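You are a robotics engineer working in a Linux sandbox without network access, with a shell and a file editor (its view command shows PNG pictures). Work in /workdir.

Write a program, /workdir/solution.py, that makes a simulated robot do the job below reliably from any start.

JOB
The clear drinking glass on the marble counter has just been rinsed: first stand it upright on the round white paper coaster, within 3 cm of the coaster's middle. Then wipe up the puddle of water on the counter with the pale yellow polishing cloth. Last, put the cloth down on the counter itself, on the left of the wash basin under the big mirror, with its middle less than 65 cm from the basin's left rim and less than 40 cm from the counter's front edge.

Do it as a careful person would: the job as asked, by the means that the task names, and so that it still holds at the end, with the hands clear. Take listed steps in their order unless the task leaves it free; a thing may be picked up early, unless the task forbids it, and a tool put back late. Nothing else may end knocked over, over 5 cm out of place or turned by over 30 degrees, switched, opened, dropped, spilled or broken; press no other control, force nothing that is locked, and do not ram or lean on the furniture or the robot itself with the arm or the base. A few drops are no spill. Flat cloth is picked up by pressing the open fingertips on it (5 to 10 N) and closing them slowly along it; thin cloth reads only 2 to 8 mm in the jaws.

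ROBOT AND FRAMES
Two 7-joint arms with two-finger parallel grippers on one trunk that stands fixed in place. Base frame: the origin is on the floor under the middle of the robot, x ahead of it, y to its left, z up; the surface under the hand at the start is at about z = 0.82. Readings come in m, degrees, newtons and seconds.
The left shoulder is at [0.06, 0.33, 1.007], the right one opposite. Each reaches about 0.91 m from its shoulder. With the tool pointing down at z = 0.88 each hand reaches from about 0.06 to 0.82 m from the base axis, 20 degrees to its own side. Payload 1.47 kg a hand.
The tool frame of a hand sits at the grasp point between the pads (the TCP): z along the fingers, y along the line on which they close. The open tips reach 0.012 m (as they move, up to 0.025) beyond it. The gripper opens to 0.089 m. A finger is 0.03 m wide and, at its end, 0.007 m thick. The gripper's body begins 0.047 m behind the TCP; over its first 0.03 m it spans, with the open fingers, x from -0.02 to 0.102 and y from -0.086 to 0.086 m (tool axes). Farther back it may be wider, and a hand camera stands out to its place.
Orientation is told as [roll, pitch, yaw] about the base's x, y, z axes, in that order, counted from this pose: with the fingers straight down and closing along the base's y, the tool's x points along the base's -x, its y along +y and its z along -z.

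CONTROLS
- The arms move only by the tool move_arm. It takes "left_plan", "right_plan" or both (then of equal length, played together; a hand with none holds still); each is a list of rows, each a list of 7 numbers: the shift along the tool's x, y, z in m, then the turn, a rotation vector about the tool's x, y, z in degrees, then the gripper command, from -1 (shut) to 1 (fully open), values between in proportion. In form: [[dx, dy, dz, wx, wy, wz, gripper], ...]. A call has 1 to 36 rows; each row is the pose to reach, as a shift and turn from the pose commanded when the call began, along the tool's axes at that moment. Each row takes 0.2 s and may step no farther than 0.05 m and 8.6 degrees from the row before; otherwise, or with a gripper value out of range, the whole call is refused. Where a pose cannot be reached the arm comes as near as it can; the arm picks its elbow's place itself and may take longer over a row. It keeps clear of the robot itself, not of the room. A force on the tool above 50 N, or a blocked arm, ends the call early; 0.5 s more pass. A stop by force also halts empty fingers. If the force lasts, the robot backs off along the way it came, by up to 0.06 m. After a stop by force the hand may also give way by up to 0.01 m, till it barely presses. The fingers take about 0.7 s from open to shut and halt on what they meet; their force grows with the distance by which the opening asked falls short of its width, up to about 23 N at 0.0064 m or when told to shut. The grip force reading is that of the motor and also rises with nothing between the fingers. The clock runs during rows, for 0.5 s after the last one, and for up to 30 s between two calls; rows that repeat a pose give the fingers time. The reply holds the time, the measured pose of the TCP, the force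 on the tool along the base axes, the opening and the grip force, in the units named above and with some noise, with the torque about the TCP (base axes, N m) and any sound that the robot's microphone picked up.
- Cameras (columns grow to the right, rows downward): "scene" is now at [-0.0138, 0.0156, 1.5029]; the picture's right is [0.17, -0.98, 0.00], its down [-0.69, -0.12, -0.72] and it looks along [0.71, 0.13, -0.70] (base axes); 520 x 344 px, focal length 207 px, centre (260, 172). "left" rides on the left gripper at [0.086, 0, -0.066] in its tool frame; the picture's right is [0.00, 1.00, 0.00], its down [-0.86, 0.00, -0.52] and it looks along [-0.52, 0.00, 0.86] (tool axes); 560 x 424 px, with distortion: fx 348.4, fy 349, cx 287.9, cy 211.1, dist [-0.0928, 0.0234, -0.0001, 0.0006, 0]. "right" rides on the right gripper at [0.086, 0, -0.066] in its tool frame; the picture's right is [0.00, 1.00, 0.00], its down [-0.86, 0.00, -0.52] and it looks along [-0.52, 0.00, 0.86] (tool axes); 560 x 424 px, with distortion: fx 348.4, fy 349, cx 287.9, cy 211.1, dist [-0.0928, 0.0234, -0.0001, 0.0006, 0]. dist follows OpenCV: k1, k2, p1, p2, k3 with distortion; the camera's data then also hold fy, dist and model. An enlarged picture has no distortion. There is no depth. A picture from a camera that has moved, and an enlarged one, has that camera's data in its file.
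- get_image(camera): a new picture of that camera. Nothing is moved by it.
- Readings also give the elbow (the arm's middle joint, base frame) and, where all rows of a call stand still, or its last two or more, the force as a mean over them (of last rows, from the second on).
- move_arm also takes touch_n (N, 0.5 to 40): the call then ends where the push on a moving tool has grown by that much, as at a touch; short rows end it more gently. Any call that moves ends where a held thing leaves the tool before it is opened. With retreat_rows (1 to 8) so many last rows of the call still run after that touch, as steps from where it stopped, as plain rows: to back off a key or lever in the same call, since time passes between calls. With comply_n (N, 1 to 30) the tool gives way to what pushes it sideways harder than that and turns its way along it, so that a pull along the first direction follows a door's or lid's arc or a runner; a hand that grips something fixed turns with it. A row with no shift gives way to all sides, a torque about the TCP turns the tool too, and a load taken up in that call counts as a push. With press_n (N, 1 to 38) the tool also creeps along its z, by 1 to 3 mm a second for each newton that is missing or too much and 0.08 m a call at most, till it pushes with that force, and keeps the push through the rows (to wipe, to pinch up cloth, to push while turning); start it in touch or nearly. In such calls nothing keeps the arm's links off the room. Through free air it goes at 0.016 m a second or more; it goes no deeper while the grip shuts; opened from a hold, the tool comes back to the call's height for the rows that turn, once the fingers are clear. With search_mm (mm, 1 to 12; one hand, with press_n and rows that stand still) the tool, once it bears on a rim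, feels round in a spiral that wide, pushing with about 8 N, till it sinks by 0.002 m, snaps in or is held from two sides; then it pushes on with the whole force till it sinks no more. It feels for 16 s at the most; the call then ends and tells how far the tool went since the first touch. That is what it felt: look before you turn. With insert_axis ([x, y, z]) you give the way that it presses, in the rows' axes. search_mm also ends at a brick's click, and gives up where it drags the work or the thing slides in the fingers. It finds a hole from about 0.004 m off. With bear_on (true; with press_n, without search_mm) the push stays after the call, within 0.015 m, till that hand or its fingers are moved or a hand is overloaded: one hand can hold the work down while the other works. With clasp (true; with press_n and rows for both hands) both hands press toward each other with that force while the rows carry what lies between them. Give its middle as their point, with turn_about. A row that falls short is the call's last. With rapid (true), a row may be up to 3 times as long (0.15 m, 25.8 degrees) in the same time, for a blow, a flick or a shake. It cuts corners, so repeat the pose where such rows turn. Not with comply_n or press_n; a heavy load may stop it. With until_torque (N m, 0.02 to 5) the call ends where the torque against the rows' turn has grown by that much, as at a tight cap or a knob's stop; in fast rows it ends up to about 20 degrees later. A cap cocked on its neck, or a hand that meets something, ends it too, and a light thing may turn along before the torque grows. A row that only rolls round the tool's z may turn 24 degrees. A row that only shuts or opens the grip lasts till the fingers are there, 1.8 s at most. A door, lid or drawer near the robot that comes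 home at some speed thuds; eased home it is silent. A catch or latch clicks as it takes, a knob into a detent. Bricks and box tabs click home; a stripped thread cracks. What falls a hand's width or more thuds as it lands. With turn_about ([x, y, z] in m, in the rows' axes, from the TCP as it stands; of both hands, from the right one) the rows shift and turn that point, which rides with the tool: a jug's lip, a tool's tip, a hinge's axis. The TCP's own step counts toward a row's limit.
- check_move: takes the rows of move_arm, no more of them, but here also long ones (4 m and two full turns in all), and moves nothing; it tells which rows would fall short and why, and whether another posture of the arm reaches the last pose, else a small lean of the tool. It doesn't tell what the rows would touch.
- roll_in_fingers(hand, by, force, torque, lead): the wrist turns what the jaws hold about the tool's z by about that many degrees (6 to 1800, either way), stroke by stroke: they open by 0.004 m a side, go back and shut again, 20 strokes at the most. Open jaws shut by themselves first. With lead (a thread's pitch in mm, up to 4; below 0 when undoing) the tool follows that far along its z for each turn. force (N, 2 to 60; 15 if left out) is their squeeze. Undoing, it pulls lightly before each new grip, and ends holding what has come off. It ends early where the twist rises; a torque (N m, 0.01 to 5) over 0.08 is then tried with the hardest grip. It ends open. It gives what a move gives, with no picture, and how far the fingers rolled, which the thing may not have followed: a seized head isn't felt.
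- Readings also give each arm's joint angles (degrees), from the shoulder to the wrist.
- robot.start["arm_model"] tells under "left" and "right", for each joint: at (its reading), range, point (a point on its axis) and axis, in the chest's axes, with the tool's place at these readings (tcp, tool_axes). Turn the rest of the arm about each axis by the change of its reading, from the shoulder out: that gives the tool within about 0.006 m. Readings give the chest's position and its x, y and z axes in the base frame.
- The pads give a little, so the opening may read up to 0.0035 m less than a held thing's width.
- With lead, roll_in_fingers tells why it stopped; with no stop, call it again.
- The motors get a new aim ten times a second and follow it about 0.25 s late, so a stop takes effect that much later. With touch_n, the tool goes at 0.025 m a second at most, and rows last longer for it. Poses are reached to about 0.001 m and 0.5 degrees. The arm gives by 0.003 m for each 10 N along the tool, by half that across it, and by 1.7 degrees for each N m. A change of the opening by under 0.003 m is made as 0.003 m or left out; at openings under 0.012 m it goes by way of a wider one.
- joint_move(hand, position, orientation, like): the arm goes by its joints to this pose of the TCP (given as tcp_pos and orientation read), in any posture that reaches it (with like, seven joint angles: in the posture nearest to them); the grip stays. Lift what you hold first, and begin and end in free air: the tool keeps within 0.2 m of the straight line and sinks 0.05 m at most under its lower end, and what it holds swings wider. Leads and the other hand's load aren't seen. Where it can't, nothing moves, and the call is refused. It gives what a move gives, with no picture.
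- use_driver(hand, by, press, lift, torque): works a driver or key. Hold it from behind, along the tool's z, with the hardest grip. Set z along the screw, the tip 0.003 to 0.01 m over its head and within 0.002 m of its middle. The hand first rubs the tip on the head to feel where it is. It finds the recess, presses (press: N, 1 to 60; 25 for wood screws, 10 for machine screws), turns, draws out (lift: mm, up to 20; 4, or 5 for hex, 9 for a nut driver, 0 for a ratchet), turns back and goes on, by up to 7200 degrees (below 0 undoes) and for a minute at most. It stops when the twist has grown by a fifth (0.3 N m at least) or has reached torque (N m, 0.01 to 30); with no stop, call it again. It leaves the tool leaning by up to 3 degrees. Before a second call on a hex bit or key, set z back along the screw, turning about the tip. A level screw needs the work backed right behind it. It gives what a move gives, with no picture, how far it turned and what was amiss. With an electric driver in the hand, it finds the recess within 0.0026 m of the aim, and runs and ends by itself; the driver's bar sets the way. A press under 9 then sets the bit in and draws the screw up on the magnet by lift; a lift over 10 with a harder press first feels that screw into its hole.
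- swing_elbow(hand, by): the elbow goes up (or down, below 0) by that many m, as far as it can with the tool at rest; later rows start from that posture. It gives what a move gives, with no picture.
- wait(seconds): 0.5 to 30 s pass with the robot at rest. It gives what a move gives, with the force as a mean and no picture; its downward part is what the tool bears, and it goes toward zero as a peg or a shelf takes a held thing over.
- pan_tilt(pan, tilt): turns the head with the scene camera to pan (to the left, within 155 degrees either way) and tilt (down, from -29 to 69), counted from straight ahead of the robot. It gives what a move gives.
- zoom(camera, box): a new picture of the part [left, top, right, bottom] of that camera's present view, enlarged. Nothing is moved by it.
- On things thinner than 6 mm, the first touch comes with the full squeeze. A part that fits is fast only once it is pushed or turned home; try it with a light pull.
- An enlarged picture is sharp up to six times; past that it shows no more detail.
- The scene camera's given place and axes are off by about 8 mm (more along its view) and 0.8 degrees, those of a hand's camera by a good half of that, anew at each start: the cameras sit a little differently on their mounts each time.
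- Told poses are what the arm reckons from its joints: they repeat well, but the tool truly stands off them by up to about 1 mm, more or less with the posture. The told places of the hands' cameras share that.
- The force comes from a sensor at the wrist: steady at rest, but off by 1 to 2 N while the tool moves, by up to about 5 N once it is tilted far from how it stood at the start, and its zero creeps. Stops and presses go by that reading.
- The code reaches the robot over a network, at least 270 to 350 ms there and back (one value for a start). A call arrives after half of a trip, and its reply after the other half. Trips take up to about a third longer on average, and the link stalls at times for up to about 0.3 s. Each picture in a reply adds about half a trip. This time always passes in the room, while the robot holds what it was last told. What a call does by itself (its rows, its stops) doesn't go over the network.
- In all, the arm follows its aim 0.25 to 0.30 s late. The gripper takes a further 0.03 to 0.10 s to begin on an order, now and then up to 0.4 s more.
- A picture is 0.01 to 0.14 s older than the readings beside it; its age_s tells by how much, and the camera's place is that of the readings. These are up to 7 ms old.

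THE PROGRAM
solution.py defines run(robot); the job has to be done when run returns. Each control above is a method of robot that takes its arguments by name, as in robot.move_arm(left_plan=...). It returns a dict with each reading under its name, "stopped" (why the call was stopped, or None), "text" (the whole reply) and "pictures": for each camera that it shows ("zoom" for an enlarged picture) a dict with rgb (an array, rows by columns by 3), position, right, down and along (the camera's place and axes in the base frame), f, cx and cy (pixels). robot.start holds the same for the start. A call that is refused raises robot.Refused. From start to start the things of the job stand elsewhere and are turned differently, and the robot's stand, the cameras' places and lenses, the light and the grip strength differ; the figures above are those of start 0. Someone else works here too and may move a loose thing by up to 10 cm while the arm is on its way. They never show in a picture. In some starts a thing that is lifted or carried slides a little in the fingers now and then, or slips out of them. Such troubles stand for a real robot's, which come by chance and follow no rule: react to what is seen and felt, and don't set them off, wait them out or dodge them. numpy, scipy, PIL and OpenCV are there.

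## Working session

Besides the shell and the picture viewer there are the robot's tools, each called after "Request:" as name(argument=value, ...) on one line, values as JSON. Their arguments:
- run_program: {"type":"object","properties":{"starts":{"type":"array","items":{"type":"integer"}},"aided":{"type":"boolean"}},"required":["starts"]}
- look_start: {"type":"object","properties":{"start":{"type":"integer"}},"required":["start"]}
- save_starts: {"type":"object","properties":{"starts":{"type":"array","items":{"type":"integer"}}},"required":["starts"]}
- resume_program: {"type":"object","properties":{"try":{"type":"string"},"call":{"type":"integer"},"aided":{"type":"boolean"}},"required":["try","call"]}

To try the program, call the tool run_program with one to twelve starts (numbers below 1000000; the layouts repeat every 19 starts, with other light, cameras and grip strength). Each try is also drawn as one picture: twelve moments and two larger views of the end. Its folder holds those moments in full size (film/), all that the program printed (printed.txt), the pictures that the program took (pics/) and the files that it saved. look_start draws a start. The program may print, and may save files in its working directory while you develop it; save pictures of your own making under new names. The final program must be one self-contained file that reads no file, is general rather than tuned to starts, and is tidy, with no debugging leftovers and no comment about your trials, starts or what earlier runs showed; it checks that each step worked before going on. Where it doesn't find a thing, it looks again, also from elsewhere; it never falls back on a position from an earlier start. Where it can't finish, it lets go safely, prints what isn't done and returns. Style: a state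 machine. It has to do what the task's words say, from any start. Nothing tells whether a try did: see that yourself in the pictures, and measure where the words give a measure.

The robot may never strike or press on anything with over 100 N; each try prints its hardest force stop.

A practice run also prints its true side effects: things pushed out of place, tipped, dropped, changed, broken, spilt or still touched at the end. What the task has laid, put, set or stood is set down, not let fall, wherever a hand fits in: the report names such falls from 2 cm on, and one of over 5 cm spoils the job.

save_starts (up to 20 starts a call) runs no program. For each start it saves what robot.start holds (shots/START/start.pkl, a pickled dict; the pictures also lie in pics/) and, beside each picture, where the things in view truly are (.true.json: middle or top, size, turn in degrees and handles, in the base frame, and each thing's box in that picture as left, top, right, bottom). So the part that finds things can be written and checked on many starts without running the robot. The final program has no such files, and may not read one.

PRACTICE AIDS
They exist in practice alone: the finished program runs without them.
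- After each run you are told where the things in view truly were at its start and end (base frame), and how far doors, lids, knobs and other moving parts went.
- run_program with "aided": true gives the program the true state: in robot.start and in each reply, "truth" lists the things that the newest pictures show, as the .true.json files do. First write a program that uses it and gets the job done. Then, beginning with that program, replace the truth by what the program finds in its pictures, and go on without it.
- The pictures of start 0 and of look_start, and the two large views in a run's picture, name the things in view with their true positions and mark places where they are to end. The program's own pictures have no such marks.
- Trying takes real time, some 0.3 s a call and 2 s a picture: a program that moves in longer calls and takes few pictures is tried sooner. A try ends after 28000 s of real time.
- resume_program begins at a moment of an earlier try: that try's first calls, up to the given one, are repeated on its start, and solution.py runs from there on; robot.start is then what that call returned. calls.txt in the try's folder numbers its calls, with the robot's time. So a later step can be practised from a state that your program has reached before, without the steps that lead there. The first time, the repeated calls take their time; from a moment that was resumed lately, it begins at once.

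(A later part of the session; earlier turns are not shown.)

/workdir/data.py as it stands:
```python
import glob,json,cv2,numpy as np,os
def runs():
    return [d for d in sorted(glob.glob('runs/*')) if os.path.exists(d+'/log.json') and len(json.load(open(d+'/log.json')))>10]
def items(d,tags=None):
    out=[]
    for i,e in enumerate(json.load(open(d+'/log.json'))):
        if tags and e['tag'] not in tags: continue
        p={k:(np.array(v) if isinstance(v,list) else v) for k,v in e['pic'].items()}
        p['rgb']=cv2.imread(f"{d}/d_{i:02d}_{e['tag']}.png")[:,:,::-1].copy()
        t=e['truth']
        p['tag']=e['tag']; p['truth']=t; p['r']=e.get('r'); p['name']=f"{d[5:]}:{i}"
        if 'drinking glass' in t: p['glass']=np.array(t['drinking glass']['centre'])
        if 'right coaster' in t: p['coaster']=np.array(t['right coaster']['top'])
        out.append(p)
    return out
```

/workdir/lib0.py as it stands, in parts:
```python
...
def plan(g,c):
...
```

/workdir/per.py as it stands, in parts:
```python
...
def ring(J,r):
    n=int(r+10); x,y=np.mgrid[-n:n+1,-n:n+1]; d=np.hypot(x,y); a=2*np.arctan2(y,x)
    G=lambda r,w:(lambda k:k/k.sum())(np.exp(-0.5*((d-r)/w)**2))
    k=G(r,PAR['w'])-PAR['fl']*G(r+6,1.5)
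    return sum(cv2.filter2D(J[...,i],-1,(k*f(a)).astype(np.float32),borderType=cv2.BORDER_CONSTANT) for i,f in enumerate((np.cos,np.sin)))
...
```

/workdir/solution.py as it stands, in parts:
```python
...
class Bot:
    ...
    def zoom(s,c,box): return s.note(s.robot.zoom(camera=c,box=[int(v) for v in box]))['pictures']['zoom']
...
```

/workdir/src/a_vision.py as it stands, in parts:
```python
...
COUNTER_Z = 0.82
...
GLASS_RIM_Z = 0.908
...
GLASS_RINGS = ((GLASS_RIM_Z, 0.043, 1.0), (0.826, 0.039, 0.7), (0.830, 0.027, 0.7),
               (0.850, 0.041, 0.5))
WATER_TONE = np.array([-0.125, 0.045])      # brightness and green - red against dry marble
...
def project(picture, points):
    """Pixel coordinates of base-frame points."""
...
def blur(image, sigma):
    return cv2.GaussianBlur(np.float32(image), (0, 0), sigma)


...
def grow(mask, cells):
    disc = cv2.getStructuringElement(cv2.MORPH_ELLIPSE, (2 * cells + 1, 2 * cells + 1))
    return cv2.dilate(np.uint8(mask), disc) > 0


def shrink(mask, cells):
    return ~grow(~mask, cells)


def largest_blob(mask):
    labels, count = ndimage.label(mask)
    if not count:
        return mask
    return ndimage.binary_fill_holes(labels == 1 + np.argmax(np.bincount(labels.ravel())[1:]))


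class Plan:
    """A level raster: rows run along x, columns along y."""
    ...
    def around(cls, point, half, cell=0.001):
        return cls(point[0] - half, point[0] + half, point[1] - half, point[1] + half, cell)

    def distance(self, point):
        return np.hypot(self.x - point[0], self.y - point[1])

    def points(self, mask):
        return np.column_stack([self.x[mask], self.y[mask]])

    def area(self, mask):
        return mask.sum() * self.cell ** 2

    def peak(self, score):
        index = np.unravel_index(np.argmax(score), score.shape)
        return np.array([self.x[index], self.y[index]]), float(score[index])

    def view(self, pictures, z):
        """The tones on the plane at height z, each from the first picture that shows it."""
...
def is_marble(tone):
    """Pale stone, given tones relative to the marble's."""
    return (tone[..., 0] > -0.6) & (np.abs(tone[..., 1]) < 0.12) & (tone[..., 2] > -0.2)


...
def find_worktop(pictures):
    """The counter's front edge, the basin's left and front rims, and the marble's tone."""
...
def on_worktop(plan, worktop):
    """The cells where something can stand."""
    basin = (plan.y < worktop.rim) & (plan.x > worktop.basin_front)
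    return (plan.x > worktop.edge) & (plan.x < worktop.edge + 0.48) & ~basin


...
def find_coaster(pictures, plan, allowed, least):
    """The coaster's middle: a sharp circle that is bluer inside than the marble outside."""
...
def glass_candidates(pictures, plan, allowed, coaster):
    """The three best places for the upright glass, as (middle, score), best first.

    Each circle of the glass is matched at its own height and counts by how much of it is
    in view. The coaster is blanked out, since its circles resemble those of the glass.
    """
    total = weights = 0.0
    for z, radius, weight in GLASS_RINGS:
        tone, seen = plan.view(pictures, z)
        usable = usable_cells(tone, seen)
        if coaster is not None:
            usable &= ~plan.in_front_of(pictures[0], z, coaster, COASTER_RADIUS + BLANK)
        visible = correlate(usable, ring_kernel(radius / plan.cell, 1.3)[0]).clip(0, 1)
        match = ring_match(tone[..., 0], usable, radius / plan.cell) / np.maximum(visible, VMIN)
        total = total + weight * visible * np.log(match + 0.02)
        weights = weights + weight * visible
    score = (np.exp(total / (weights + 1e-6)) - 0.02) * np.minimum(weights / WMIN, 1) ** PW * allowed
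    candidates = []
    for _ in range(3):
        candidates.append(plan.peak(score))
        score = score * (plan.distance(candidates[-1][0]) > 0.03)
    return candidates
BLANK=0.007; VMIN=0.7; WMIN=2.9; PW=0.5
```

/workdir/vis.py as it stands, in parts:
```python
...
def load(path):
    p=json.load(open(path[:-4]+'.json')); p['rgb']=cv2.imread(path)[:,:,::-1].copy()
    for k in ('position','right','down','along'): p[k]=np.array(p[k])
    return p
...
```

```bash
cd /workdir && python3 - <<'E'
s=open('src/a_vision.py').read()
s=s.replace("COASTER_RADIUS + BLANK)","COASTER_RADIUS + 0.006)").replace("np.maximum(visible, VMIN)","np.maximum(visible, 0.7)")
s=s.replace("""    score = (np.exp(total / (weights + 1e-6)) - 0.02) * np.minimum(weights / WMIN, 1) ** PW * allowed
""","""    in_view = weights / sum(ring[2] for ring in GLASS_RINGS)
    score = (np.exp(total / (weights + 1e-6)) - 0.02) * np.sqrt(in_view) * allowed
""")
s=s.replace("BLANK=0.007; VMIN=0.7; WMIN=2.9; PW=0.5\n","")
s+='''

# ---------------------------------------------------------------- water and cloth

def wet_cells(pictures, plan):
    """Where the marble is darker and greener than round about, as it is under water."""
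    tone, seen = plan.view(pictures, COUNTER_Z)
    tone = blur(tone - np.median(tone[seen], axis=0), 1.2)
    stone = shrink(is_marble(tone) & seen, 2)
    coarse = (tone[..., :2] * stone[..., None])[::4, ::4]
    dry = cv2.resize(ndimage.median_filter(coarse, size=(23, 23, 1)), seen.shape[::-1])
    water = (tone[..., :2] - dry) / WATER_TONE
    wet = stone & (water.min(axis=2) > 0.3) & (water.mean(axis=2) > 0.5)
    return grow(shrink(wet, 1), 1)


def find_puddle(pictures, plan, allowed):
    """The points that the largest wet patch covers."""
    puddle = largest_blob(wet_cells(pictures, plan) & allowed)
    return plan.points(puddle) if plan.area(puddle) > 0.0015 else None


def outline_left(before, after, plan, allowed):
    """The share of the puddle's outline that still shows, seen from the same place."""
    puddle = largest_blob(wet_cells(before, plan) & allowed)
    outline = grow(puddle, 3) & ~shrink(puddle, 3)
    lights = [plan.view(pictures, COUNTER_Z)[0][..., 0] for pictures in (before, after)]
    old, new = [(blur(light, 0.7) - blur(light, 2.0))[outline] for light in lights]
    return float(old @ new / (old @ old + 1e-9))


def cloth_cells(pictures, plan, z, marble):
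    """The largest pale yellow patch on the plane at height z, and the cells in view."""
    tone, seen = plan.view(pictures, z)
    light, green, blue = np.moveaxis(blur(tone - marble, 0.8), -1, 0)
    seen &= light > -1.3
    yellow = seen & (1.5 * green - blue > 0.14) & (green > -0.08) & (green < 0.2) & (blue < -0.03)
    return largest_blob(grow(shrink(yellow, 2), 2)), seen


def cloth_height(first, second, plan):
    """The height at which two views, each (pictures, marble), agree best, and how well."""
    agreement = []
    heights = COUNTER_Z + np.arange(0.005, 0.16, 0.01)
    for z in heights:
        (one, seen_one), (two, seen_two) = [cloth_cells(pictures, plan, z, marble)
                                            for pictures, marble in (first, second)]
        both = seen_one & seen_two
        agreement.append((one & two & both).sum() / max(((one | two) & both).sum(), 1))
    return float(heights[np.argmax(agreement)]), float(max(agreement))


def pinch_spot(plan, cloth):
    """Where to pinch: just behind a flat cloth's near edge, or in the middle of a heap."""
    if plan.area(cloth) < 0.028:
        return plan.peak(blur(ndimage.distance_transform_edt(cloth), 2))[0]
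    y = plan.y[cloth].mean()
    return np.array([plan.x[cloth & (np.abs(plan.y - y) < 0.03)].min() + 0.045, y])
'''
open('src/a_vision.py','w').write(s)
E
cat > tv2.py <<'E'
import sys; sys.path.insert(0,'src')
from a_vision import *
from data import *
from vis import load
ims=[]
for d in runs():
    T=items(d,['tile'])+items(d,['scene']); W=find_worktop(T); cx,cy,_=T[0]['truth']['wash counter']['top']
    pl=Plan(0.2,0.9,-0.55,0.6,0.002); c=find_coaster(T,pl,on_worktop(pl,W),0.3); off=T[0]['coaster'][:2]-c
    ok=on_worktop(pl,W)&(pl.distance(c)>0.06)
    wet=wet_cells(T,pl)&ok; P=find_puddle(T,pl,ok)
    ims.append((wet*255).astype(np.uint8)[::-2,::-2])
    pc=Plan(0.25,1.1,-0.55,0.55,0.003); m,_=cloth_cells(T,pc,0.88,W.marble)
    h=items(d,['cloth'])[0]; mid=pc.points(m).mean(0)
    hp=Plan.around((cx+0.08,cy-0.15),0.08,0.002); tone,seen=hp.view([h],0.82); hm=np.median(tone[seen],0)
    p2=Plan.around(mid,0.25,0.003); z,a=cloth_height((T,W.marble),([h],hm),p2)
    k,_=cloth_cells([h],p2,z,hm); ks,_=cloth_cells(T,p2,z,W.marble)
    print(d[9:].ljust(8),'puddle',np.round(P.mean(0)+off-[cx,cy],3),f'area {len(P)*4e-6:.4f} other {pl.area(wet)-len(P)*4e-6:.4f} | cloth z {z:.3f} agree {a:.2f} area {p2.area(k):.3f} {p2.area(ks):.3f}',np.round(pinch_spot(p2,k)-[cx,cy],3),np.round(pinch_spot(p2,ks)-[cx,cy],3))
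    if d.endswith('start9'):
        q=Plan.around(P.mean(0),0.13,0.002); ok=q.distance(P.mean(0))<0.09
        for f in ('005_start9/pics/073','006_start9/pics/074','006_start9/pics/088'):
            a=[load(f'runs/{f}_zoom.png')]; print(f,outline_left(T,a,q,ok),q.area(wet_cells(a,q)&ok)*1e4)
ims.append(ims[0]*0)
cv2.imwrite('tmp/o3.png',np.vstack([np.hstack([np.pad(i,1,constant_values=128) for i in ims[j:j+6]]) for j in (0,6,12)]))
E
time python3 tv2.py
```

```text
start0   puddle [-0.08  -0.032] area 0.0065 other 0.0010 | cloth z 0.935 agree 0.90 area 0.038 0.043 [ 0.255 -0.137] [ 0.252 -0.139]
start1   puddle [-0.08  -0.028] area 0.0064 other 0.0000 | cloth z 0.915 agree 0.83 area 0.042 0.043 [ 0.257 -0.14 ] [ 0.257 -0.119]
start3   puddle [-0.082 -0.036] area 0.0065 other 0.0007 | cloth z 0.915 agree 0.91 area 0.043 0.046 [ 0.253 -0.137] [ 0.256 -0.125]
start4   puddle [-0.084 -0.032] area 0.0060 other 0.0000 | cloth z 0.935 agree 0.88 area 0.036 0.042 [ 0.255 -0.14 ] [ 0.249 -0.137]
start5   puddle [-0.078 -0.028] area 0.0061 other 0.0008 | cloth z 0.895 agree 0.89 area 0.049 0.045 [ 0.262 -0.142] [ 0.268 -0.139]
start10  puddle [-0.086 -0.032] area 0.0065 other 0.0000 | cloth z 0.935 agree 0.91 area 0.038 0.044 [ 0.256 -0.142] [ 0.25  -0.142]
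start11  puddle [-0.081 -0.022] area 0.0059 other 0.0005 | cloth z 0.895 agree 0.88 area 0.046 0.044 [ 0.258 -0.143] [ 0.261 -0.13 ]
start12  puddle [-0.092 -0.03 ] area 0.0065 other 0.0000 | cloth z 0.935 agree 0.88 area 0.038 0.045 [ 0.255 -0.142] [ 0.258 -0.14 ]
start13  puddle [-0.079 -0.026] area 0.0062 other 0.0003 | cloth z 0.905 agree 0.95 area 0.045 0.045 [ 0.264 -0.14 ] [ 0.264 -0.135]
start14  puddle [-0.08  -0.033] area 0.0066 other 0.0000 | cloth z 0.925 agree 0.93 area 0.042 0.046 [ 0.259 -0.139] [ 0.265 -0.134]
start15  puddle [-0.078 -0.033] area 0.0065 other 0.0000 | cloth z 0.935 agree 0.85 area 0.035 0.044 [ 0.25  -0.142] [ 0.253 -0.14 ]
start16  puddle [-0.088 -0.033] area 0.0064 other 0.0007 | cloth z 0.935 agree 0.93 area 0.040 0.044 [ 0.255 -0.14 ] [ 0.252 -0.139]
start2   puddle [-0.084 -0.039] area 0.0068 other 0.0004 | cloth z 0.935 agree 0.91 area 0.038 0.044 [ 0.253 -0.138] [ 0.247 -0.13 ]
start6   puddle [-0.071 -0.029] area 0.0060 other 0.0000 | cloth z 0.895 agree 0.84 area 0.051 0.043 [ 0.263 -0.138] [ 0.266 -0.135]
start7   puddle [-0.081 -0.03 ] area 0.0059 other 0.0000 | cloth z 0.915 agree 0.93 area 0.043 0.044 [ 0.253 -0.136] [ 0.256 -0.139]
start8   puddle [-0.073 -0.03 ] area 0.0061 other 0.0000 | cloth z 0.895 agree 0.86 area 0.051 0.045 [ 0.26 -0.14] [ 0.263 -0.14 ]
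start9   puddle [-0.082 -0.03 ] area 0.0063 other 0.0000 | cloth z 0.915 agree 0.91 area 0.042 0.046 [ 0.257 -0.136] [ 0.254 -0.125]
005_start9/pics/073 0.0712725818157196 0.0
006_start9/pics/074 0.000522168236784637 0.0
006_start9/pics/088 -0.02813217230141163 0.0
real	0m15.271s
user	0m15.464s
sys	0m0.610s
```

View /workdir/tmp/o3.png

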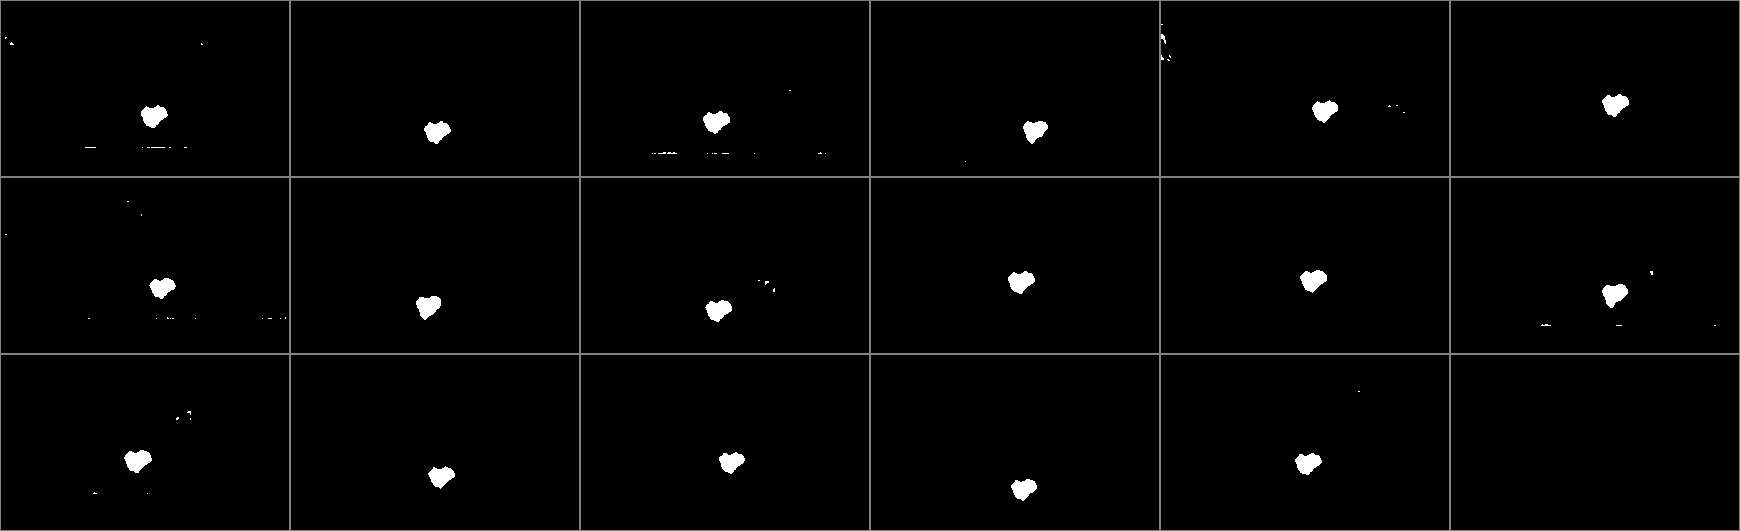

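```bash
cd /workdir && cat > src/b_job.py <<'E'


# ---------------------------------------------------------------- arms

ROW_TIME = 0.2
TURN_SPEED = 40.0
CLEAR_Z = 0.97                              # the fingertips pass over the glass and the box
CAMERA_PLACE = np.array([0.086, 0.0, -0.066])
CAMERA_AXIS = np.array([-0.52, 0.0, 0.854])
FINGERS_DOWN = np.diag([1.0, -1.0, -1.0])


class Interrupted(Exception):
    """A step did not go as planned."""


def tool_axes(heading, tilt, roll=0.0):
    """The tool's axes: its camera side faces heading, and the fingers lean that way by tilt."""
    return Rotation.from_euler("ZYX", [heading, -tilt, roll], degrees=True).as_matrix() @ FINGERS_DOWN


def direction(heading):
    return np.array([np.cos(np.radians(heading)), np.sin(np.radians(heading))])


def bearing(start, end):
    return float(np.degrees(np.arctan2(end[1] - start[1], end[0] - start[0])))


def apart(one, other):
    return float(np.hypot(one[0] - other[0], one[1] - other[1]))


def at(point, z):
    return np.array([point[0], point[1], z])


class Arm:
    """One arm, moved to poses in the base frame; angles are (heading, tilt, roll)."""

    def __init__(self, robot, name, side):
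        self.robot, self.name, self.side = robot, name, side
        self.shoulder = np.array([0.06, side * 0.33, 1.007])
        self.rest = np.array([0.30, side * 0.67, 1.13]), np.array([side * 55.0, 0.0, 0.0])
        self.reply = robot.start
        self.grip = 1.0

    def reading(self, key):
        return np.array(self.reply[f"{self.name}_{key}"])

    @property
    def position(self):
        return self.reading("tcp_pos")

    @property
    def axes(self):
        turn = Rotation.from_euler("xyz", self.reading("orientation"), degrees=True)
        return turn.as_matrix() @ np.diag([-1.0, 1.0, -1.0])

    @property
    def angles(self):
        return Rotation.from_matrix(self.axes @ FINGERS_DOWN).as_euler("ZYX", degrees=True) * [1, -1, 1]

    @property
    def upward_force(self):
        return float(self.reading("ft_force")[2])

    @property
    def holds_something(self):
        return 0.0012 < self.reading("opening") < 0.03

    def facing(self, point, tilt):
        return np.array([bearing(self.shoulder, point), tilt, 0.0])

    def reach_margin(self, position, angles):
        """How far the wrist stays inside its range at this pose; below zero, it is outside."""
        wrist = (position - 0.247 * tool_axes(*angles)[:, 2]
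                 - 0.076 * tool_axes(*self.facing(position, angles[1]))[:, 0])
        stretch = np.linalg.norm(wrist - self.shoulder)
        return min(0.635 - stretch, stretch - 0.2)

    def rows(self, poses):
        """Rows of move_arm for a list of (position, angles, grip)."""
        origin, axes = self.position, self.axes
        return [[*map(float, axes.T @ (position - origin)),
                 *map(float, Rotation.from_matrix(axes.T @ tool_axes(*angles)).as_rotvec(degrees=True)),
                 float(grip)] for position, angles, grip in poses]

    def follow(self, poses, **options):
        """Run through the poses. Tells whether a touch that was asked for ended the move."""
        for first in range(0, len(poses), 36):
            part = poses[first:first + 36]
            self.reply = self.robot.move_arm(**{f"{self.name}_plan": self.rows(part)}, **options)
            self.grip = part[-1][2]
            if self.reply["stopped"]:
                if "touch_n" in options:
                    return True
                raise Interrupted(self.reply["stopped"])
        return False

    def move(self, position=None, angles=None, grip=None, speed=0.2, rows=1, hold=0, **options):
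        """Go in a straight line; what is left out stays as it is."""
        start = np.r_[self.position, self.angles, self.grip]
        end = np.r_[start[:3] if position is None else position,
                    start[3:6] if angles is None else angles,
                    self.grip if grip is None else grip]
        seconds = max(np.linalg.norm((end - start)[:3]) / speed,
                      np.abs(end - start)[3:6].sum() / TURN_SPEED)
        line = np.linspace(start, end, max(rows, int(np.ceil(seconds / ROW_TIME))) + 1)[1:]
        return self.follow([(p[:3], p[3:6], p[6]) for p in [*line, *[end] * hold]], **options)

    def rise(self, z):
        if self.position[2] < z - 0.01:
            self.move(at(self.position, z), speed=0.1)

    def park(self):
        if np.linalg.norm(self.position - self.rest[0]) > 0.03:
            self.rise(CLEAR_Z)
            self.move(*self.rest, grip=1.0)

    def unfolding(self):
        """Rows from the start pose to the rest pose, turning away from the last joint's limit."""
        position, angles = self.rest
        way = -np.sign(self.reading("joint angles")[6]) * self.side
        start = np.r_[self.position, self.angles]
        start[3] = angles[0] - way * ((way * (angles[0] - start[3])) % 360)
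        line = np.linspace(start, np.r_[position, angles], 35)[1:]
        return self.rows([(p[:3], p[3:], 1.0) for p in line])

    def picture(self):
        return self.robot.get_image(camera=self.name)["pictures"][self.name]

    def view_pose(self, point, height):
        """A pose with the camera aimed at the point from that height, as steeply as can be."""
        for tilt in (31, 38, 45, 52):
            angles = self.facing(point, tilt)
            axes = tool_axes(*angles)
            along = axes @ CAMERA_AXIS
            position = point + along * height / along[2] - axes @ CAMERA_PLACE
            if np.linalg.norm(position - self.shoulder) < 0.5 or self.reach_margin(position, angles) > 0:
                break
        return position, angles

    def look_at(self, point, height):
        self.move(*self.view_pose(point, height), grip=1.0)
        return self.picture()

    def wall_pinch(self, glass, tilt, raised=0.0):
        """The pose with one finger inside the glass and one outside, as deep as the hand allows."""
        angles = self.facing(glass, tilt)
        depth = min(0.03, direction(tilt) @ [0.047, -0.02] - 0.01)
        return at(glass + 0.04 * direction(angles[0] + 90), GLASS_RIM_Z - depth + raised), angles

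    def pinch_margin(self, glass, tilt):
        return min(self.reach_margin(*self.wall_pinch(glass, tilt, raised)) for raised in (0, 0.08))


# ---------------------------------------------------------------- the job

GLASS = "stand the glass on the coaster"
PUDDLE = "wipe up the puddle"
CLOTH = "put the cloth down left of the basin"

HEAD_POSES = ((0, 52), (8, 48), (-8, 56))
MOST_VISITS = 8
GLASS_LIFT = 0.025
CLOTH_HANG = 0.23                           # how far the cloth hangs below the fingers
CLOTH_TILT = 30.0


class Job:
    """The state machine: each state is a method that returns the next state, or None."""

    def __init__(self, robot):
        self.robot = robot
        self.left, self.right = Arm(robot, "left", 1), Arm(robot, "right", -1)
        self.arm = self.right               # the arm at work; the other one is parked
        self.todo = [GLASS, PUDDLE, CLOTH]
        self.visits = Counter()
        self.held = None                    # GLASS or CLOTH while it is in the fingers
        self.head_shift = np.zeros(3)       # puts the head camera in the hands' frame
        self.pictures = []
        self.worktop = self.coaster = self.glass = self.puddle = None
        self.glass_guesses = []
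        self.tilt = self.empty_force = None
        self.wet_pictures = self.hand_marble = None
        self.cloth_view = self.cloth_spot = None

    def run(self):
        state = self.unfold
        while state is not None:
            self.visits[state.__name__] += 1
            if self.visits[state.__name__] > MOST_VISITS:
                print(f"Giving up at {state.__name__}.")
                break
            try:
                state = state()
            except (Interrupted, self.robot.Refused) as trouble:
                print(f"{state.__name__}: {trouble}")
                state = self.recover
        self.withdraw()
        print("Not done: " + "; ".join(self.todo) + "." if self.todo else "All done.")

    # ------------------------------------------------------------ shared steps

    def use(self, arm):
        if arm is not self.arm:
            self.arm.park()
            self.arm = arm
        return arm

    def look(self, spot, height=0.28):
        """A hand camera's picture of a spot on the counter."""
        point = at(spot, COUNTER_Z)
        if self.arm.view_pose(point, height)[1][1] > 40:
            self.use(self.left if spot[1] > 0 else self.right)
        return self.arm.look_at(point, height)

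    def search_spots(self):
        """Spots whose views together cover the counter left of the basin."""
        return [np.array([self.worktop.edge + x, self.worktop.rim + y])
                for y in (0.05, 0.3, 0.55, 0.8) for x in (0.12, 0.32)]

    def turn_head(self, attempt):
        pan, tilt = HEAD_POSES[attempt % len(HEAD_POSES)]
        self.robot.pan_tilt(pan=pan, tilt=tilt)

    def shifted(self, picture):
        return {**picture, "position": np.asarray(picture["position"]) + self.head_shift}

    def close_up(self, whole, xs, ys):
        """An enlarged head picture of a rectangle on the counter."""
        corners = project(whole, [(x, y, COUNTER_Z) for x in xs for y in ys])
        corners = corners.clip(0, whole["rgb"].shape[1::-1])
        box = [int(v) for v in (*corners.min(axis=0), *corners.max(axis=0))]
        return self.shifted(self.robot.zoom(camera="scene", box=box)["pictures"]["zoom"])

    def overview(self):
        """Park the hand and picture the counter from the head: close-ups, then the whole."""
        self.arm.park()
        whole = self.shifted(self.robot.get_image(camera="scene")["pictures"]["scene"])
        self.pictures = [self.close_up(whole, xs, ys) for xs in ((0.24, 0.62), (0.55, 1.05))
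                         for ys in ((-0.2, 0.2), (0.12, 0.5), (-0.5, -0.12))] + [whole]

    def next_step(self):
        if self.held == CLOTH:
            return self.wipe if PUDDLE in self.todo else self.lay_cloth
        if GLASS in self.todo:
            return self.survey
        if self.puddle is None:
            return self.sight_puddle
        return self.seek_cloth if CLOTH in self.todo else None

    # ------------------------------------------------------------ looking round

    def unfold(self):
        """Take both hands out of the head's view, with their cameras facing outward."""
        self.left.reply = self.right.reply = self.robot.move_arm(
            left_plan=self.left.unfolding(), right_plan=self.right.unfolding())
        return self.survey

    def survey(self):
        """Find the counter's outline, and roughly the coaster and the glass."""
        self.turn_head(self.visits["survey"] - 1)
        self.overview()
        self.worktop = find_worktop(self.pictures) or self.worktop
        if self.worktop is None:
            return self.survey
        plan = Plan(0.2, 0.9, -0.55, 0.6, 0.001)
        allowed = on_worktop(plan, self.worktop)
        self.coaster = find_coaster(self.pictures, plan, allowed, 0.42)
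        candidates = glass_candidates(self.pictures, plan, allowed, self.coaster)
        self.glass_guesses = [middle for middle, _ in candidates]
        if self.coaster is not None:
            self.choose_grasp(self.glass_guesses[0])
        return self.sight_coaster

    # ------------------------------------------------------------ the glass

    def choose_grasp(self, glass):
        """Take the arm and the tilt that reach the glass, and if possible the coaster, best."""
        def merit(choice):
            arm, tilt = choice
            here, there = arm.pinch_margin(glass, tilt), arm.pinch_margin(self.coaster, tilt)
            return min(here, there, 0.04) - 0.0005 * tilt - (here < 0) + 0.004 * (arm is self.arm)

        arm, self.tilt = max(((arm, tilt) for arm in (self.left, self.right)
                              for tilt in (15, 20, 25, 30, 35)), key=merit)
        self.use(arm)

    def coaster_in(self, picture, spot, least):
        plan = Plan.around(spot, 0.2)
        return find_coaster([picture], plan, on_worktop(plan, self.worktop), least)

    def glass_in(self, picture, spot, radius):
        """The glass within a radius of the spot, if one place stands out clearly."""
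        plan = Plan.around(spot, radius + 0.06)
        allowed = on_worktop(plan, self.worktop) & (plan.distance(spot) < radius)
        (middle, best), (_, second), _ = glass_candidates([picture], plan, allowed, self.coaster)
        return middle if best > max(0.1, 1.4 * second) else None

    def sight_coaster(self):
        guesses = [] if self.coaster is None else [self.coaster]
        for spot in guesses + self.search_spots():
            found = self.coaster_in(self.look(spot), spot, 0.42)
            if found is not None:
                self.coaster = found
                return self.sight_glass
        return self.survey

    def sight_glass(self):
        """Measure the glass from straight above."""
        for spot in self.glass_guesses + self.search_spots():
            found = self.glass_in(self.look(spot), spot, 0.15)
            if found is not None and apart(found, spot) > 0.04:
                found = self.glass_in(self.look(found), found, 0.15)
            if found is not None:
                self.glass = found
                self.glass_guesses = [found]
                return self.grasp_glass
        return self.survey

    def grasp_glass(self):
        """Hover, make sure that the glass is still there, pinch its wall and lift it."""
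        self.choose_grasp(self.glass)
        arm = self.arm
        position, angles = arm.wall_pinch(self.glass, self.tilt)
        if apart(arm.position, position) > 0.15:
            arm.move(at(position, CLEAR_Z + 0.04), angles)
        arm.move(at(position, CLEAR_Z - 0.01), angles, grip=0.1)
        self.empty_force = arm.upward_force
        found = self.glass_in(arm.picture(), self.glass, 0.14)
        if found is None or apart(found, self.glass) > 0.015:
            print("The glass is not under the hand; looking again.")
            self.glass_guesses = [self.glass] if found is None else [found, self.glass]
            return self.sight_glass
        position, angles = arm.wall_pinch(found, self.tilt)
        if arm.move(position, angles, speed=0.08, touch_n=5):
            raise Interrupted("a finger met something on its way into the glass")
        self.held = GLASS
        for _ in range(3):
            arm.move(grip=-0.55, rows=3)
            arm.move(grip=-1.0, hold=1)
            if arm.reading("grip_force") > 12:
                break
        if not arm.holds_something:
            raise Interrupted("the fingers missed the glass")
        arm.move(position + [0, 0, GLASS_LIFT], speed=0.05, hold=1)
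        self.glass = found
        self.feel_glass()
        return self.carry_glass

    def feel_glass(self):
        if not self.arm.holds_something or self.empty_force - self.arm.upward_force < 1.5:
            raise Interrupted("the glass does not hang in the fingers")

    def carry_glass(self):
        """Carry the glass low, a short way at a time, until the coaster is seen under it."""
        arm = self.arm
        legs = int(np.ceil(apart(self.glass, self.coaster) / 0.12 + 1e-6))
        for spot in np.linspace(self.glass, self.coaster, legs + 1)[1:]:
            if arm.pinch_margin(spot, self.tilt) < -0.01:
                raise Interrupted("the other arm has to take the glass on")
            arm.move(*arm.wall_pinch(spot, self.tilt, GLASS_LIFT), speed=0.1)
            self.glass = spot
            self.feel_glass()
        found = self.coaster_in(arm.picture(), self.coaster, 0.3)
        if found is None:
            raise Interrupted("the coaster is not under the glass")
        self.coaster = found
        return self.carry_glass if apart(found, self.glass) > 0.008 else self.set_glass

    def set_glass(self):
        self.let_go()
        return self.check_glass

    def check_glass(self):
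        """See from above that the glass stands in the middle of the coaster."""
        for height in (0.26, 0.29):
            picture = self.look(self.coaster, height)
            found = self.glass_in(picture, self.coaster, 0.09)
            if found is not None:
                break
        bare = self.coaster_in(picture, self.coaster, 0.5)
        if bare is not None and apart(bare, self.coaster) > 0.015:
            self.coaster = bare
        if found is not None and apart(found, self.coaster) < 0.018:
            self.glass = found
            self.todo = [step for step in self.todo if step != GLASS]
            return self.next_step()
        print("The glass is not in the middle of the coaster.")
        if GLASS not in self.todo:
            self.todo.insert(0, GLASS)
        if found is None:
            return self.survey
        self.glass = found
        return self.grasp_glass

    # ------------------------------------------------------------ the puddle

    def off_glass(self, plan):
        return on_worktop(plan, self.worktop) & (plan.distance(self.glass) > 0.075)

    def sight_puddle(self):
        """Find the puddle from the head, then from the hand, which also corrects the head."""
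        if self.visits["sight_puddle"] > 1:
            self.turn_head(self.visits["sight_puddle"] - 1)
        self.overview()
        plan = Plan(0.2, 0.9, -0.55, 0.6, 0.002)
        from_head = find_puddle(self.pictures, plan, self.off_glass(plan))
        if from_head is None:
            return self.sight_puddle
        spot = from_head.mean(axis=0)
        plan = Plan.around(spot, 0.15, 0.002)
        for aside in ((0, 0), (-0.04, 0.03), (-0.02, -0.05)):
            picture = self.use(self.right).look_at(at(spot + aside, COUNTER_Z), 0.28)
            from_hand = find_puddle([picture], plan, self.off_glass(plan))
            if from_hand is not None and 0.75 < len(from_hand) / len(from_head) < 1.33:
                break
        else:
            return self.sight_puddle
        tone, seen = plan.view([picture], COUNTER_Z)
        self.hand_marble = np.median(tone[seen], axis=0)
        shift = at(from_hand.mean(axis=0) - spot, 0.0)
        self.head_shift = self.head_shift + shift
        self.pictures = [{**p, "position": p["position"] + shift} for p in self.pictures]
        self.worktop = find_worktop(self.pictures) or self.worktop
        self.wet_pictures = self.pictures
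        self.puddle = from_head + shift[:2]
        return self.sight_cloth

    def stroke_path(self, heading):
        """Lanes to and fro over the puddle, starting and ending away from the glass."""
        frame = np.array([direction(heading), direction(heading + 90)])
        (near, low), (far, high) = np.percentile(self.puddle @ frame.T, [0, 100], axis=0)
        near, far = near + 0.005, far + 0.015
        lanes = np.linspace(low + 0.02, high - 0.02, max(int((high - low) / 0.03), 2))
        path = []
        for index, lane in enumerate(lanes):
            path += [np.array([end, lane]) @ frame for end in ((far, near), (near, far))[index % 2]]
        return [self.glass + (point - self.glass) * max(1, 0.105 / apart(point, self.glass))
                for point in path]

    def wipe(self):
        """Lay the cloth on beside the puddle and rub it over, the hand's back to the glass."""
        arm = self.arm
        middle = self.puddle.mean(axis=0)
        outward = bearing(arm.shoulder, middle)
        heading = float(np.clip(bearing(self.glass, middle), outward - 125, outward + 125))
        path = self.stroke_path(heading)
        self.lower_cloth(path[0], heading)
        for points in (path[1:], path[-2::-1]):
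            poses, last = [], arm.position
            for point in points:
                count = int(np.ceil(apart(last, point) / (0.07 * ROW_TIME) + 1e-6))
                line = np.linspace(last, at(point, last[2]), count + 1)[1:]
                poses += [(position, arm.angles, -1.0) for position in line]
                last = line[-1]
            arm.follow(poses, press_n=5)
            self.feel_cloth()
        return self.check_dry

    def check_dry(self):
        """Hold the cloth aside and see from the head whether any water is left."""
        self.arm.move(at(self.arm.position, COUNTER_Z + 0.15), speed=0.1)
        self.hang_cloth(self.lay_spot() - [0.05, 0], 0.0)
        middle = self.puddle.mean(axis=0)
        whole = self.wet_pictures[-1]
        after = [self.close_up(whole, middle[0] + [-0.15, 0.15], middle[1] + [-0.15, 0.15])]
        plan = Plan.around(middle, 0.14, 0.002)
        wiped = self.off_glass(plan) & (plan.distance(middle) < 0.1)
        water = plan.area(wet_cells(after, plan) & wiped)
        outline = outline_left(self.wet_pictures, after, plan, wiped)
        print(f"After wiping: {water * 1e4:.1f} cm2 wet, {outline:.0%} of the outline left.")
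        if water < 1e-4 and outline < 0.08:
            self.todo.remove(PUDDLE)
        elif self.visits["check_dry"] < 4:
            return self.wipe
        return self.lay_cloth

    # ------------------------------------------------------------ the cloth

    def seek_cloth(self):
        self.overview()
        return self.sight_cloth

    def sight_cloth(self):
        """Find the cloth and the height at which it lies, from two views."""
        arm = self.use(self.right)
        top = COUNTER_Z + 0.11
        plan = Plan(0.15, 1.1, -0.6, 0.55, 0.003)
        first = self.pictures, self.worktop.marble
        spots = self.search_spots()
        while True:
            cloth = cloth_cells(first[0], plan, top, first[1])[0]
            if plan.area(cloth) > 0.003:
                break
            if not spots:
                return self.seek_cloth
            first = [arm.look_at(at(spots.pop(0), top), 0.27)], self.hand_marble
        spot = pinch_spot(plan, cloth)
        self.cloth_view = [arm.look_at(at(spot, top), 0.27)], self.hand_marble
        plan = Plan.around(spot, 0.3, 0.003)
        z, agreement = cloth_height(first, self.cloth_view, plan)
        if agreement < 0.5:
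            print("The two views of the cloth disagree; looking again.")
            return self.seek_cloth
        cloth = cloth_cells(self.cloth_view[0], plan, z, self.hand_marble)[0]
        self.cloth_spot = at(pinch_spot(plan, cloth), z)
        return self.pinch_cloth

    def pinch_cloth(self):
        """Press the open fingertips on the cloth, close them slowly, and lift it."""
        arm, spot = self.arm, self.cloth_spot
        angles = np.array([0.3 * bearing(arm.shoulder, spot), CLOTH_TILT, 0.0])
        while arm.reach_margin(spot + [0, 0, 0.03], angles) < 0 and angles[1] < 45:
            angles[1] += 5
        arm.move(at(spot, max(spot[2] + 0.06, CLEAR_Z)), angles, grip=1.0)
        z, agreement = cloth_height(self.cloth_view, ([arm.picture()], self.hand_marble),
                                    Plan.around(spot, 0.2, 0.003))
        if agreement < 0.75 or abs(z - spot[2]) > 0.035:
            print("The cloth is not under the hand; looking again.")
            return self.seek_cloth
        if not arm.move(at(spot, max(spot[2] - 0.04, COUNTER_Z)), speed=0.05, touch_n=4):
            raise Interrupted("the fingers did not come down on the cloth")
        self.held = CLOTH
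        arm.move(rows=4, press_n=7)
        arm.move(grip=-1.0, rows=20, hold=3, press_n=7)
        self.feel_cloth()
        for height in (0.07, CLOTH_HANG + 0.015):
            position = at(arm.position, spot[2] + height)
            while arm.reach_margin(position, angles) < 0.005 and apart(position, arm.shoulder) > 0.5:
                position[:2] -= 0.01 * direction(bearing(arm.shoulder, position))
            arm.move(position, speed=0.12)
            self.feel_cloth()
        return self.next_step()

    def feel_cloth(self):
        if not self.arm.holds_something:
            raise Interrupted("the cloth is not in the fingers")

    def hang_cloth(self, point, heading):
        """Bring the hanging cloth to where lowering it to the point begins."""
        self.arm.move(at(point + 0.075 * direction(heading), COUNTER_Z + CLOTH_HANG),
                      [heading, 0.0, 0.0], speed=0.15)
        self.feel_cloth()

    def lower_cloth(self, point, heading):
        """Lower the cloth on a slant, so that it trails out flat, until the fingers bear on it."""
        self.hang_cloth(point, heading)
        self.arm.move(at(point, COUNTER_Z + 0.06), speed=0.1)
        touched = self.arm.move(at(point, COUNTER_Z), speed=0.05, touch_n=3)
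        self.feel_cloth()
        if not touched:
            raise Interrupted("the counter was not felt under the cloth")

    def lay_spot(self):
        """A free place for the cloth's middle, as near to the basin as leaves it room."""
        spots = [np.array([self.worktop.edge + 0.2, self.worktop.rim + y])
                 for y in (0.18, 0.15, 0.3, 0.4, 0.5)]
        return max(spots, key=lambda spot: min(apart(spot, self.glass), 0.2))

    def lay_cloth(self):
        self.lower_cloth(self.lay_spot() - [0.05, 0], 0.0)
        self.let_go()
        return self.check_cloth

    def check_cloth(self):
        """See that the cloth lies on the counter itself, and where the task wants it."""
        self.overview()
        plan = Plan(0.15, 1.1, -0.6, 0.55, 0.003)
        cloth = cloth_cells(self.pictures, plan, COUNTER_Z + 0.01, self.worktop.marble)[0]
        if plan.area(cloth) > 0.003:
            from_edge, from_rim = plan.points(cloth).mean(axis=0) - (self.worktop.edge, self.worktop.rim)
            print(f"The cloth lies {from_rim:.2f} m from the rim, {from_edge:.2f} m from the edge.")
            if 0.05 < from_rim < 0.6 and 0.05 < from_edge < 0.35 and self.off_glass(plan)[cloth].mean() > 0.95:
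                self.todo.remove(CLOTH)
                return self.check_glass
        return self.sight_cloth

    # ------------------------------------------------------------ letting go

    def let_go(self):
        """Set down the glass if it is still held, open the fingers, and withdraw upward."""
        arm = self.arm
        if self.held == GLASS and arm.holds_something:
            standing = arm.wall_pinch(self.glass, self.tilt)[0][2]
            if self.empty_force - arm.upward_force > 1.0:
                arm.move(at(arm.position, standing - 0.012), speed=0.05, touch_n=3)
            arm.move(grip=-0.3, rows=6, hold=2)
        elif self.held == CLOTH:
            arm.move(grip=0.5, rows=8, hold=2)
        self.held = None
        arm.rise(CLEAR_Z)

    def recover(self):
        """Get the hand clear after an interruption, and take the job up where it stands."""
        self.left.reply = self.right.reply = self.robot.wait(seconds=0.5)
        if self.held == CLOTH and self.arm.holds_something:
            self.arm.rise(COUNTER_Z + CLOTH_HANG)
        else:
            self.let_go()
        return self.next_step()

    def withdraw(self):
        """End with empty hands, clear of the counter."""
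        try:
            if self.held == CLOTH and self.arm.holds_something:
                self.lower_cloth(self.lay_spot() - [0.05, 0], 0.0)
            self.let_go()
            self.arm.park()
        except (Interrupted, self.robot.Refused) as trouble:
            print(f"The hand could not withdraw fully: {trouble}")


def run(robot):
    Job(robot).run()
E
cat > src/dev.py <<'E'


_run = run
def run(robot):
    log = open("trace.txt", "w", buffering=1)
    class Proxy:
        def __getattr__(self, k):
            f = getattr(robot, k)
            if k not in ("move_arm", "wait"): return f
            def g(**kw):
                r = f(**kw)
                for h in ("left", "right"):
                    if h + "_plan" in kw:
                        extra = [l for l in r["text"].split("\n") if not (l.startswith(("left_", "right_", "chest", "head", "time")) or "joints allow" in l)]
                        print("  ", r["time"], h, len(kw[h + "_plan"]), {a: b for a, b in kw.items() if "plan" not in a} or "", r[h + "_tcp_pos"], "F", r[h + "_ft_force"], "op", r[h + "_opening"], r[h + "_grip_force"], "q", [round(q) for q in r[h + "_joint angles"]], " ".join(extra)[:150], file=log)
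                return r
            return g
    job = Job(Proxy())
    class V(Counter):
        def __setitem__(s, k, v):
            print(k, "glass", job.glass, "coaster", job.coaster, "cloth", job.cloth_spot, file=log); super().__setitem__(k, v)
    job.visits = V()
    np.set_printoptions(precision=3, suppress=True)
    job.run()
E
cat > build.sh <<'E'
cd /workdir; if [ "$1" = final ]; then cat src/a_vision.py src/b_job.py > solution.py; else cat src/a_vision.py src/b_job.py src/dev.py > solution.py; fi; python3 -c "import solution"; wc -l solution.py
E
sh build.sh
```

```text
928 solution.py
```

Request:
run_program(starts=[5,13,17,18])

```text
start 5: the program ran to its end; ended at 142 s after 72 calls; force stops 0; side effects: none; picture: runs/010_start5/film.png
truly, at the start (base frame, m): drinking glass middle [0.466, -0.334, 0.864], turned -91.0 degrees; right coaster top [0.478, 0.105, 0.82], turned 8.0 degrees; polishing cloth middle [0.871, -0.158, 0.919], its own corners [[0.962, -0.051, 0.921], [0.964, -0.266, 0.921], [0.959, -0.271, 0.918], [0.999, -0.029, 0.918]], 54% lying open; wash counter top [0.56, -0.02, 0.82], turned -90.0 degrees; paper coaster middle [0.478, 0.105, 0.82], turned -12.0 degrees; top supply drawer middle [0.564, 0.04, 0.643], slid to 0.0 (shut 0.0, open 0.36)
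truly, at the end (base frame, m): drinking glass middle [0.482, 0.107, 0.864], turned -36.0 degrees; right coaster top [0.478, 0.105, 0.82], turned 8.0 degrees; polishing cloth middle [0.524, -0.19, 0.838], its own corners [[0.593, -0.134, 0.822], [0.589, -0.211, 0.822], [0.573, -0.202, 0.822], [0.639, -0.183, 0.822]], 26% lying open; wash counter top [0.56, -0.02, 0.82], turned -90.0 degrees
truly, parts that move: top supply drawer slides from 0 (shut) to 360 (open) mm: 0 at the start, 0 to 0 on the way, 0 at the end; bamboo box drawer slides from 0 (shut) to 150 (open) mm: 0 at the start, 0 to 0 on the way, 0 at the end; wash basin stopper turns from 0 (shut) to 90 (open) degrees: 90 at the start, 90 to 90 on the way, 90 at the end; mirror light button slides from 0 (shut) to 4 (open) mm: -0 at the start, -0 to -0 on the way, -0 at the end; middle supply drawer slides from 0 (shut) to 360 (open) mm: 0 at the start, 0 to 0 on the way, 0 at the end
After wiping: 0.0 cm2 wet, 4% of the outline left.
The cloth lies 0.18 m from the rim, 0.18 m from the edge.
All done.

start 13: the program ran to its end; ended at 218 s after 99 calls; force stops 0; side effects: none; picture: runs/010_start13/film.png
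truly, at the start (base frame, m): drinking glass middle [0.464, -0.141, 0.864], turned 109.0 degrees; right coaster top [0.607, 0.341, 0.82], turned -108.0 degrees; polishing cloth middle [0.771, -0.058, 0.919], its own corners [[0.862, 0.049, 0.921], [0.864, -0.166, 0.921], [0.859, -0.171, 0.918], [0.899, 0.071, 0.918]], 54% lying open; wash counter top [0.46, 0.08, 0.82], turned -90.0 degrees; paper coaster middle [0.607, 0.341, 0.82], turned -128.0 degrees; bamboo box drawer middle [0.752, -0.046, 0.853], slid to 0.0 (shut 0.0, open 0.15)
truly, at the end (base frame, m): drinking glass middle [0.61, 0.338, 0.864], turned 160.0 degrees; right coaster top [0.607, 0.341, 0.82], turned -108.0 degrees; polishing cloth middle [0.433, -0.083, 0.836], its own corners [[0.535, -0.034, 0.824], [0.479, -0.102, 0.822], [0.481, -0.097, 0.822], [0.569, -0.023, 0.822]], 28% lying open; wash counter top [0.46, 0.08, 0.82], turned -90.0 degrees
truly, parts that move: bamboo box drawer slides from 0 (shut) to 150 (open) mm: 0 at the start, 0 to 0 on the way, 0 at the end; top supply drawer slides from 0 (shut) to 360 (open) mm: 0 at the start, 0 to 0 on the way, 0 at the end; mirror light button slides from 0 (shut) to 4 (open) mm: -0 at the start, -0 to -0 on the way, -0 at the end; middle supply drawer slides from 0 (shut) to 360 (open) mm: 0 at the start, 0 to 0 on the way, 0 at the end
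After wiping: 3.3 cm2 wet, 9% of the outline left.
After wiping: 2.7 cm2 wet, 1% of the outline left.
After wiping: 2.8 cm2 wet, 2% of the outline left.
After wiping: 3.1 cm2 wet, 2% of the outline left.
The cloth lies 0.19 m from the rim, 0.19 m from the edge.
Not done: wipe up the puddle.

start 17: the program ran to its end; ended at 300 s after 144 calls; force stops 0; side effects: none; picture: runs/010_start17/film.png
truly, at the start (base frame, m): drinking glass middle [0.547, -0.148, 0.864], turned 54.0 degrees; right coaster top [0.63, 0.323, 0.82], turned -2.0 degrees; polishing cloth middle [0.821, -0.058, 0.919], its own corners [[0.912, 0.049, 0.921], [0.914, -0.166, 0.921], [0.909, -0.171, 0.918], [0.949, 0.071, 0.918]], 54% lying open; wash counter top [0.51, 0.08, 0.82], turned -90.0 degrees; paper coaster middle [0.63, 0.323, 0.82], turned -23.0 degrees
truly, at the end (base frame, m): drinking glass middle [0.63, 0.319, 0.864], turned 93.0 degrees; right coaster top [0.63, 0.323, 0.82], turned -2.0 degrees; polishing cloth middle [0.474, -0.088, 0.836], its own corners [[0.565, -0.054, 0.825], [0.547, -0.174, 0.822], [0.541, -0.118, 0.825], [0.608, -0.087, 0.822]], 28% lying open; wash counter top [0.51, 0.08, 0.82], turned -90.0 degrees
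truly, parts that move: top supply drawer slides from 0 (shut) to 360 (open) mm: 0 at the start, 0 to 0 on the way, 0 at the end; mirror light button slides from 0 (shut) to 4 (open) mm: -0 at the start, -0 to -0 on the way, -0 at the end; bamboo box drawer slides from 0 (shut) to 150 (open) mm: 0 at the start, 0 to 0 on the way, 0 at the end; middle supply drawer slides from 0 (shut) to 360 (open) mm: 0 at the start, 0 to 0 on the way, 0 at the end
The glass is not under the hand; looking again.
After wiping: 9.3 cm2 wet, 4% of the outline left.
After wiping: 9.2 cm2 wet, 4% of the outline left.
After wiping: 10.3 cm2 wet, 3% of the outline left.
After wiping: 10.7 cm2 wet, 3% of the outline left.
The cloth lies 0.18 m from the rim, 0.19 m from the edge.
The glass is not in the middle of the coaster.
The glass is not under the hand; looking again.
The glass is not under the hand; looking again.
The glass is not under the hand; looking again.
The glass is not under the hand; looking again.
Not done: wipe up the puddle.

start 18: the program ran to its end; ended at 228 s after 101 calls; force stops 0; side effects: none; picture: runs/010_start18/film.png
truly, at the start (base frame, m): drinking glass middle [0.398, -0.3, 0.864], turned -133.0 degrees; right coaster top [0.517, 0.281, 0.82], turned -137.0 degrees; polishing cloth middle [0.821, -0.158, 0.919], its own corners [[0.912, -0.051, 0.921], [0.914, -0.265, 0.921], [0.909, -0.27, 0.918], [0.949, -0.028, 0.918]], 54% lying open; wash counter top [0.51, -0.02, 0.82], turned -90.0 degrees; paper coaster middle [0.517, 0.281, 0.82], turned -158.0 degrees
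truly, at the end (base frame, m): drinking glass middle [0.52, 0.276, 0.864], turned -79.0 degrees; right coaster top [0.517, 0.281, 0.82], turned -137.0 degrees; polishing cloth middle [0.475, -0.201, 0.835], its own corners [[0.539, -0.126, 0.822], [0.547, -0.222, 0.822], [0.552, -0.209, 0.823], [0.591, -0.17, 0.825]], 29% lying open; wash counter top [0.51, -0.02, 0.82], turned -90.0 degrees
truly, parts that move: top supply drawer slides from 0 (shut) to 360 (open) mm: 0 at the start, 0 to 0 on the way, 0 at the end; bamboo box drawer slides from 0 (shut) to 150 (open) mm: 0 at the start, 0 to 0 on the way, 0 at the end; mirror light button slides from 0 (shut) to 4 (open) mm: -0 at the start, -0 to -0 on the way, -0 at the end
After wiping: 7.8 cm2 wet, 3% of the outline left.
After wiping: 9.2 cm2 wet, 0% of the outline left.
After wiping: 10.4 cm2 wet, 0% of the outline left.
After wiping: 10.3 cm2 wet, -0% of the outline left.
The cloth lies 0.17 m from the rim, 0.18 m from the edge.
Not done: wipe up the puddle.
```

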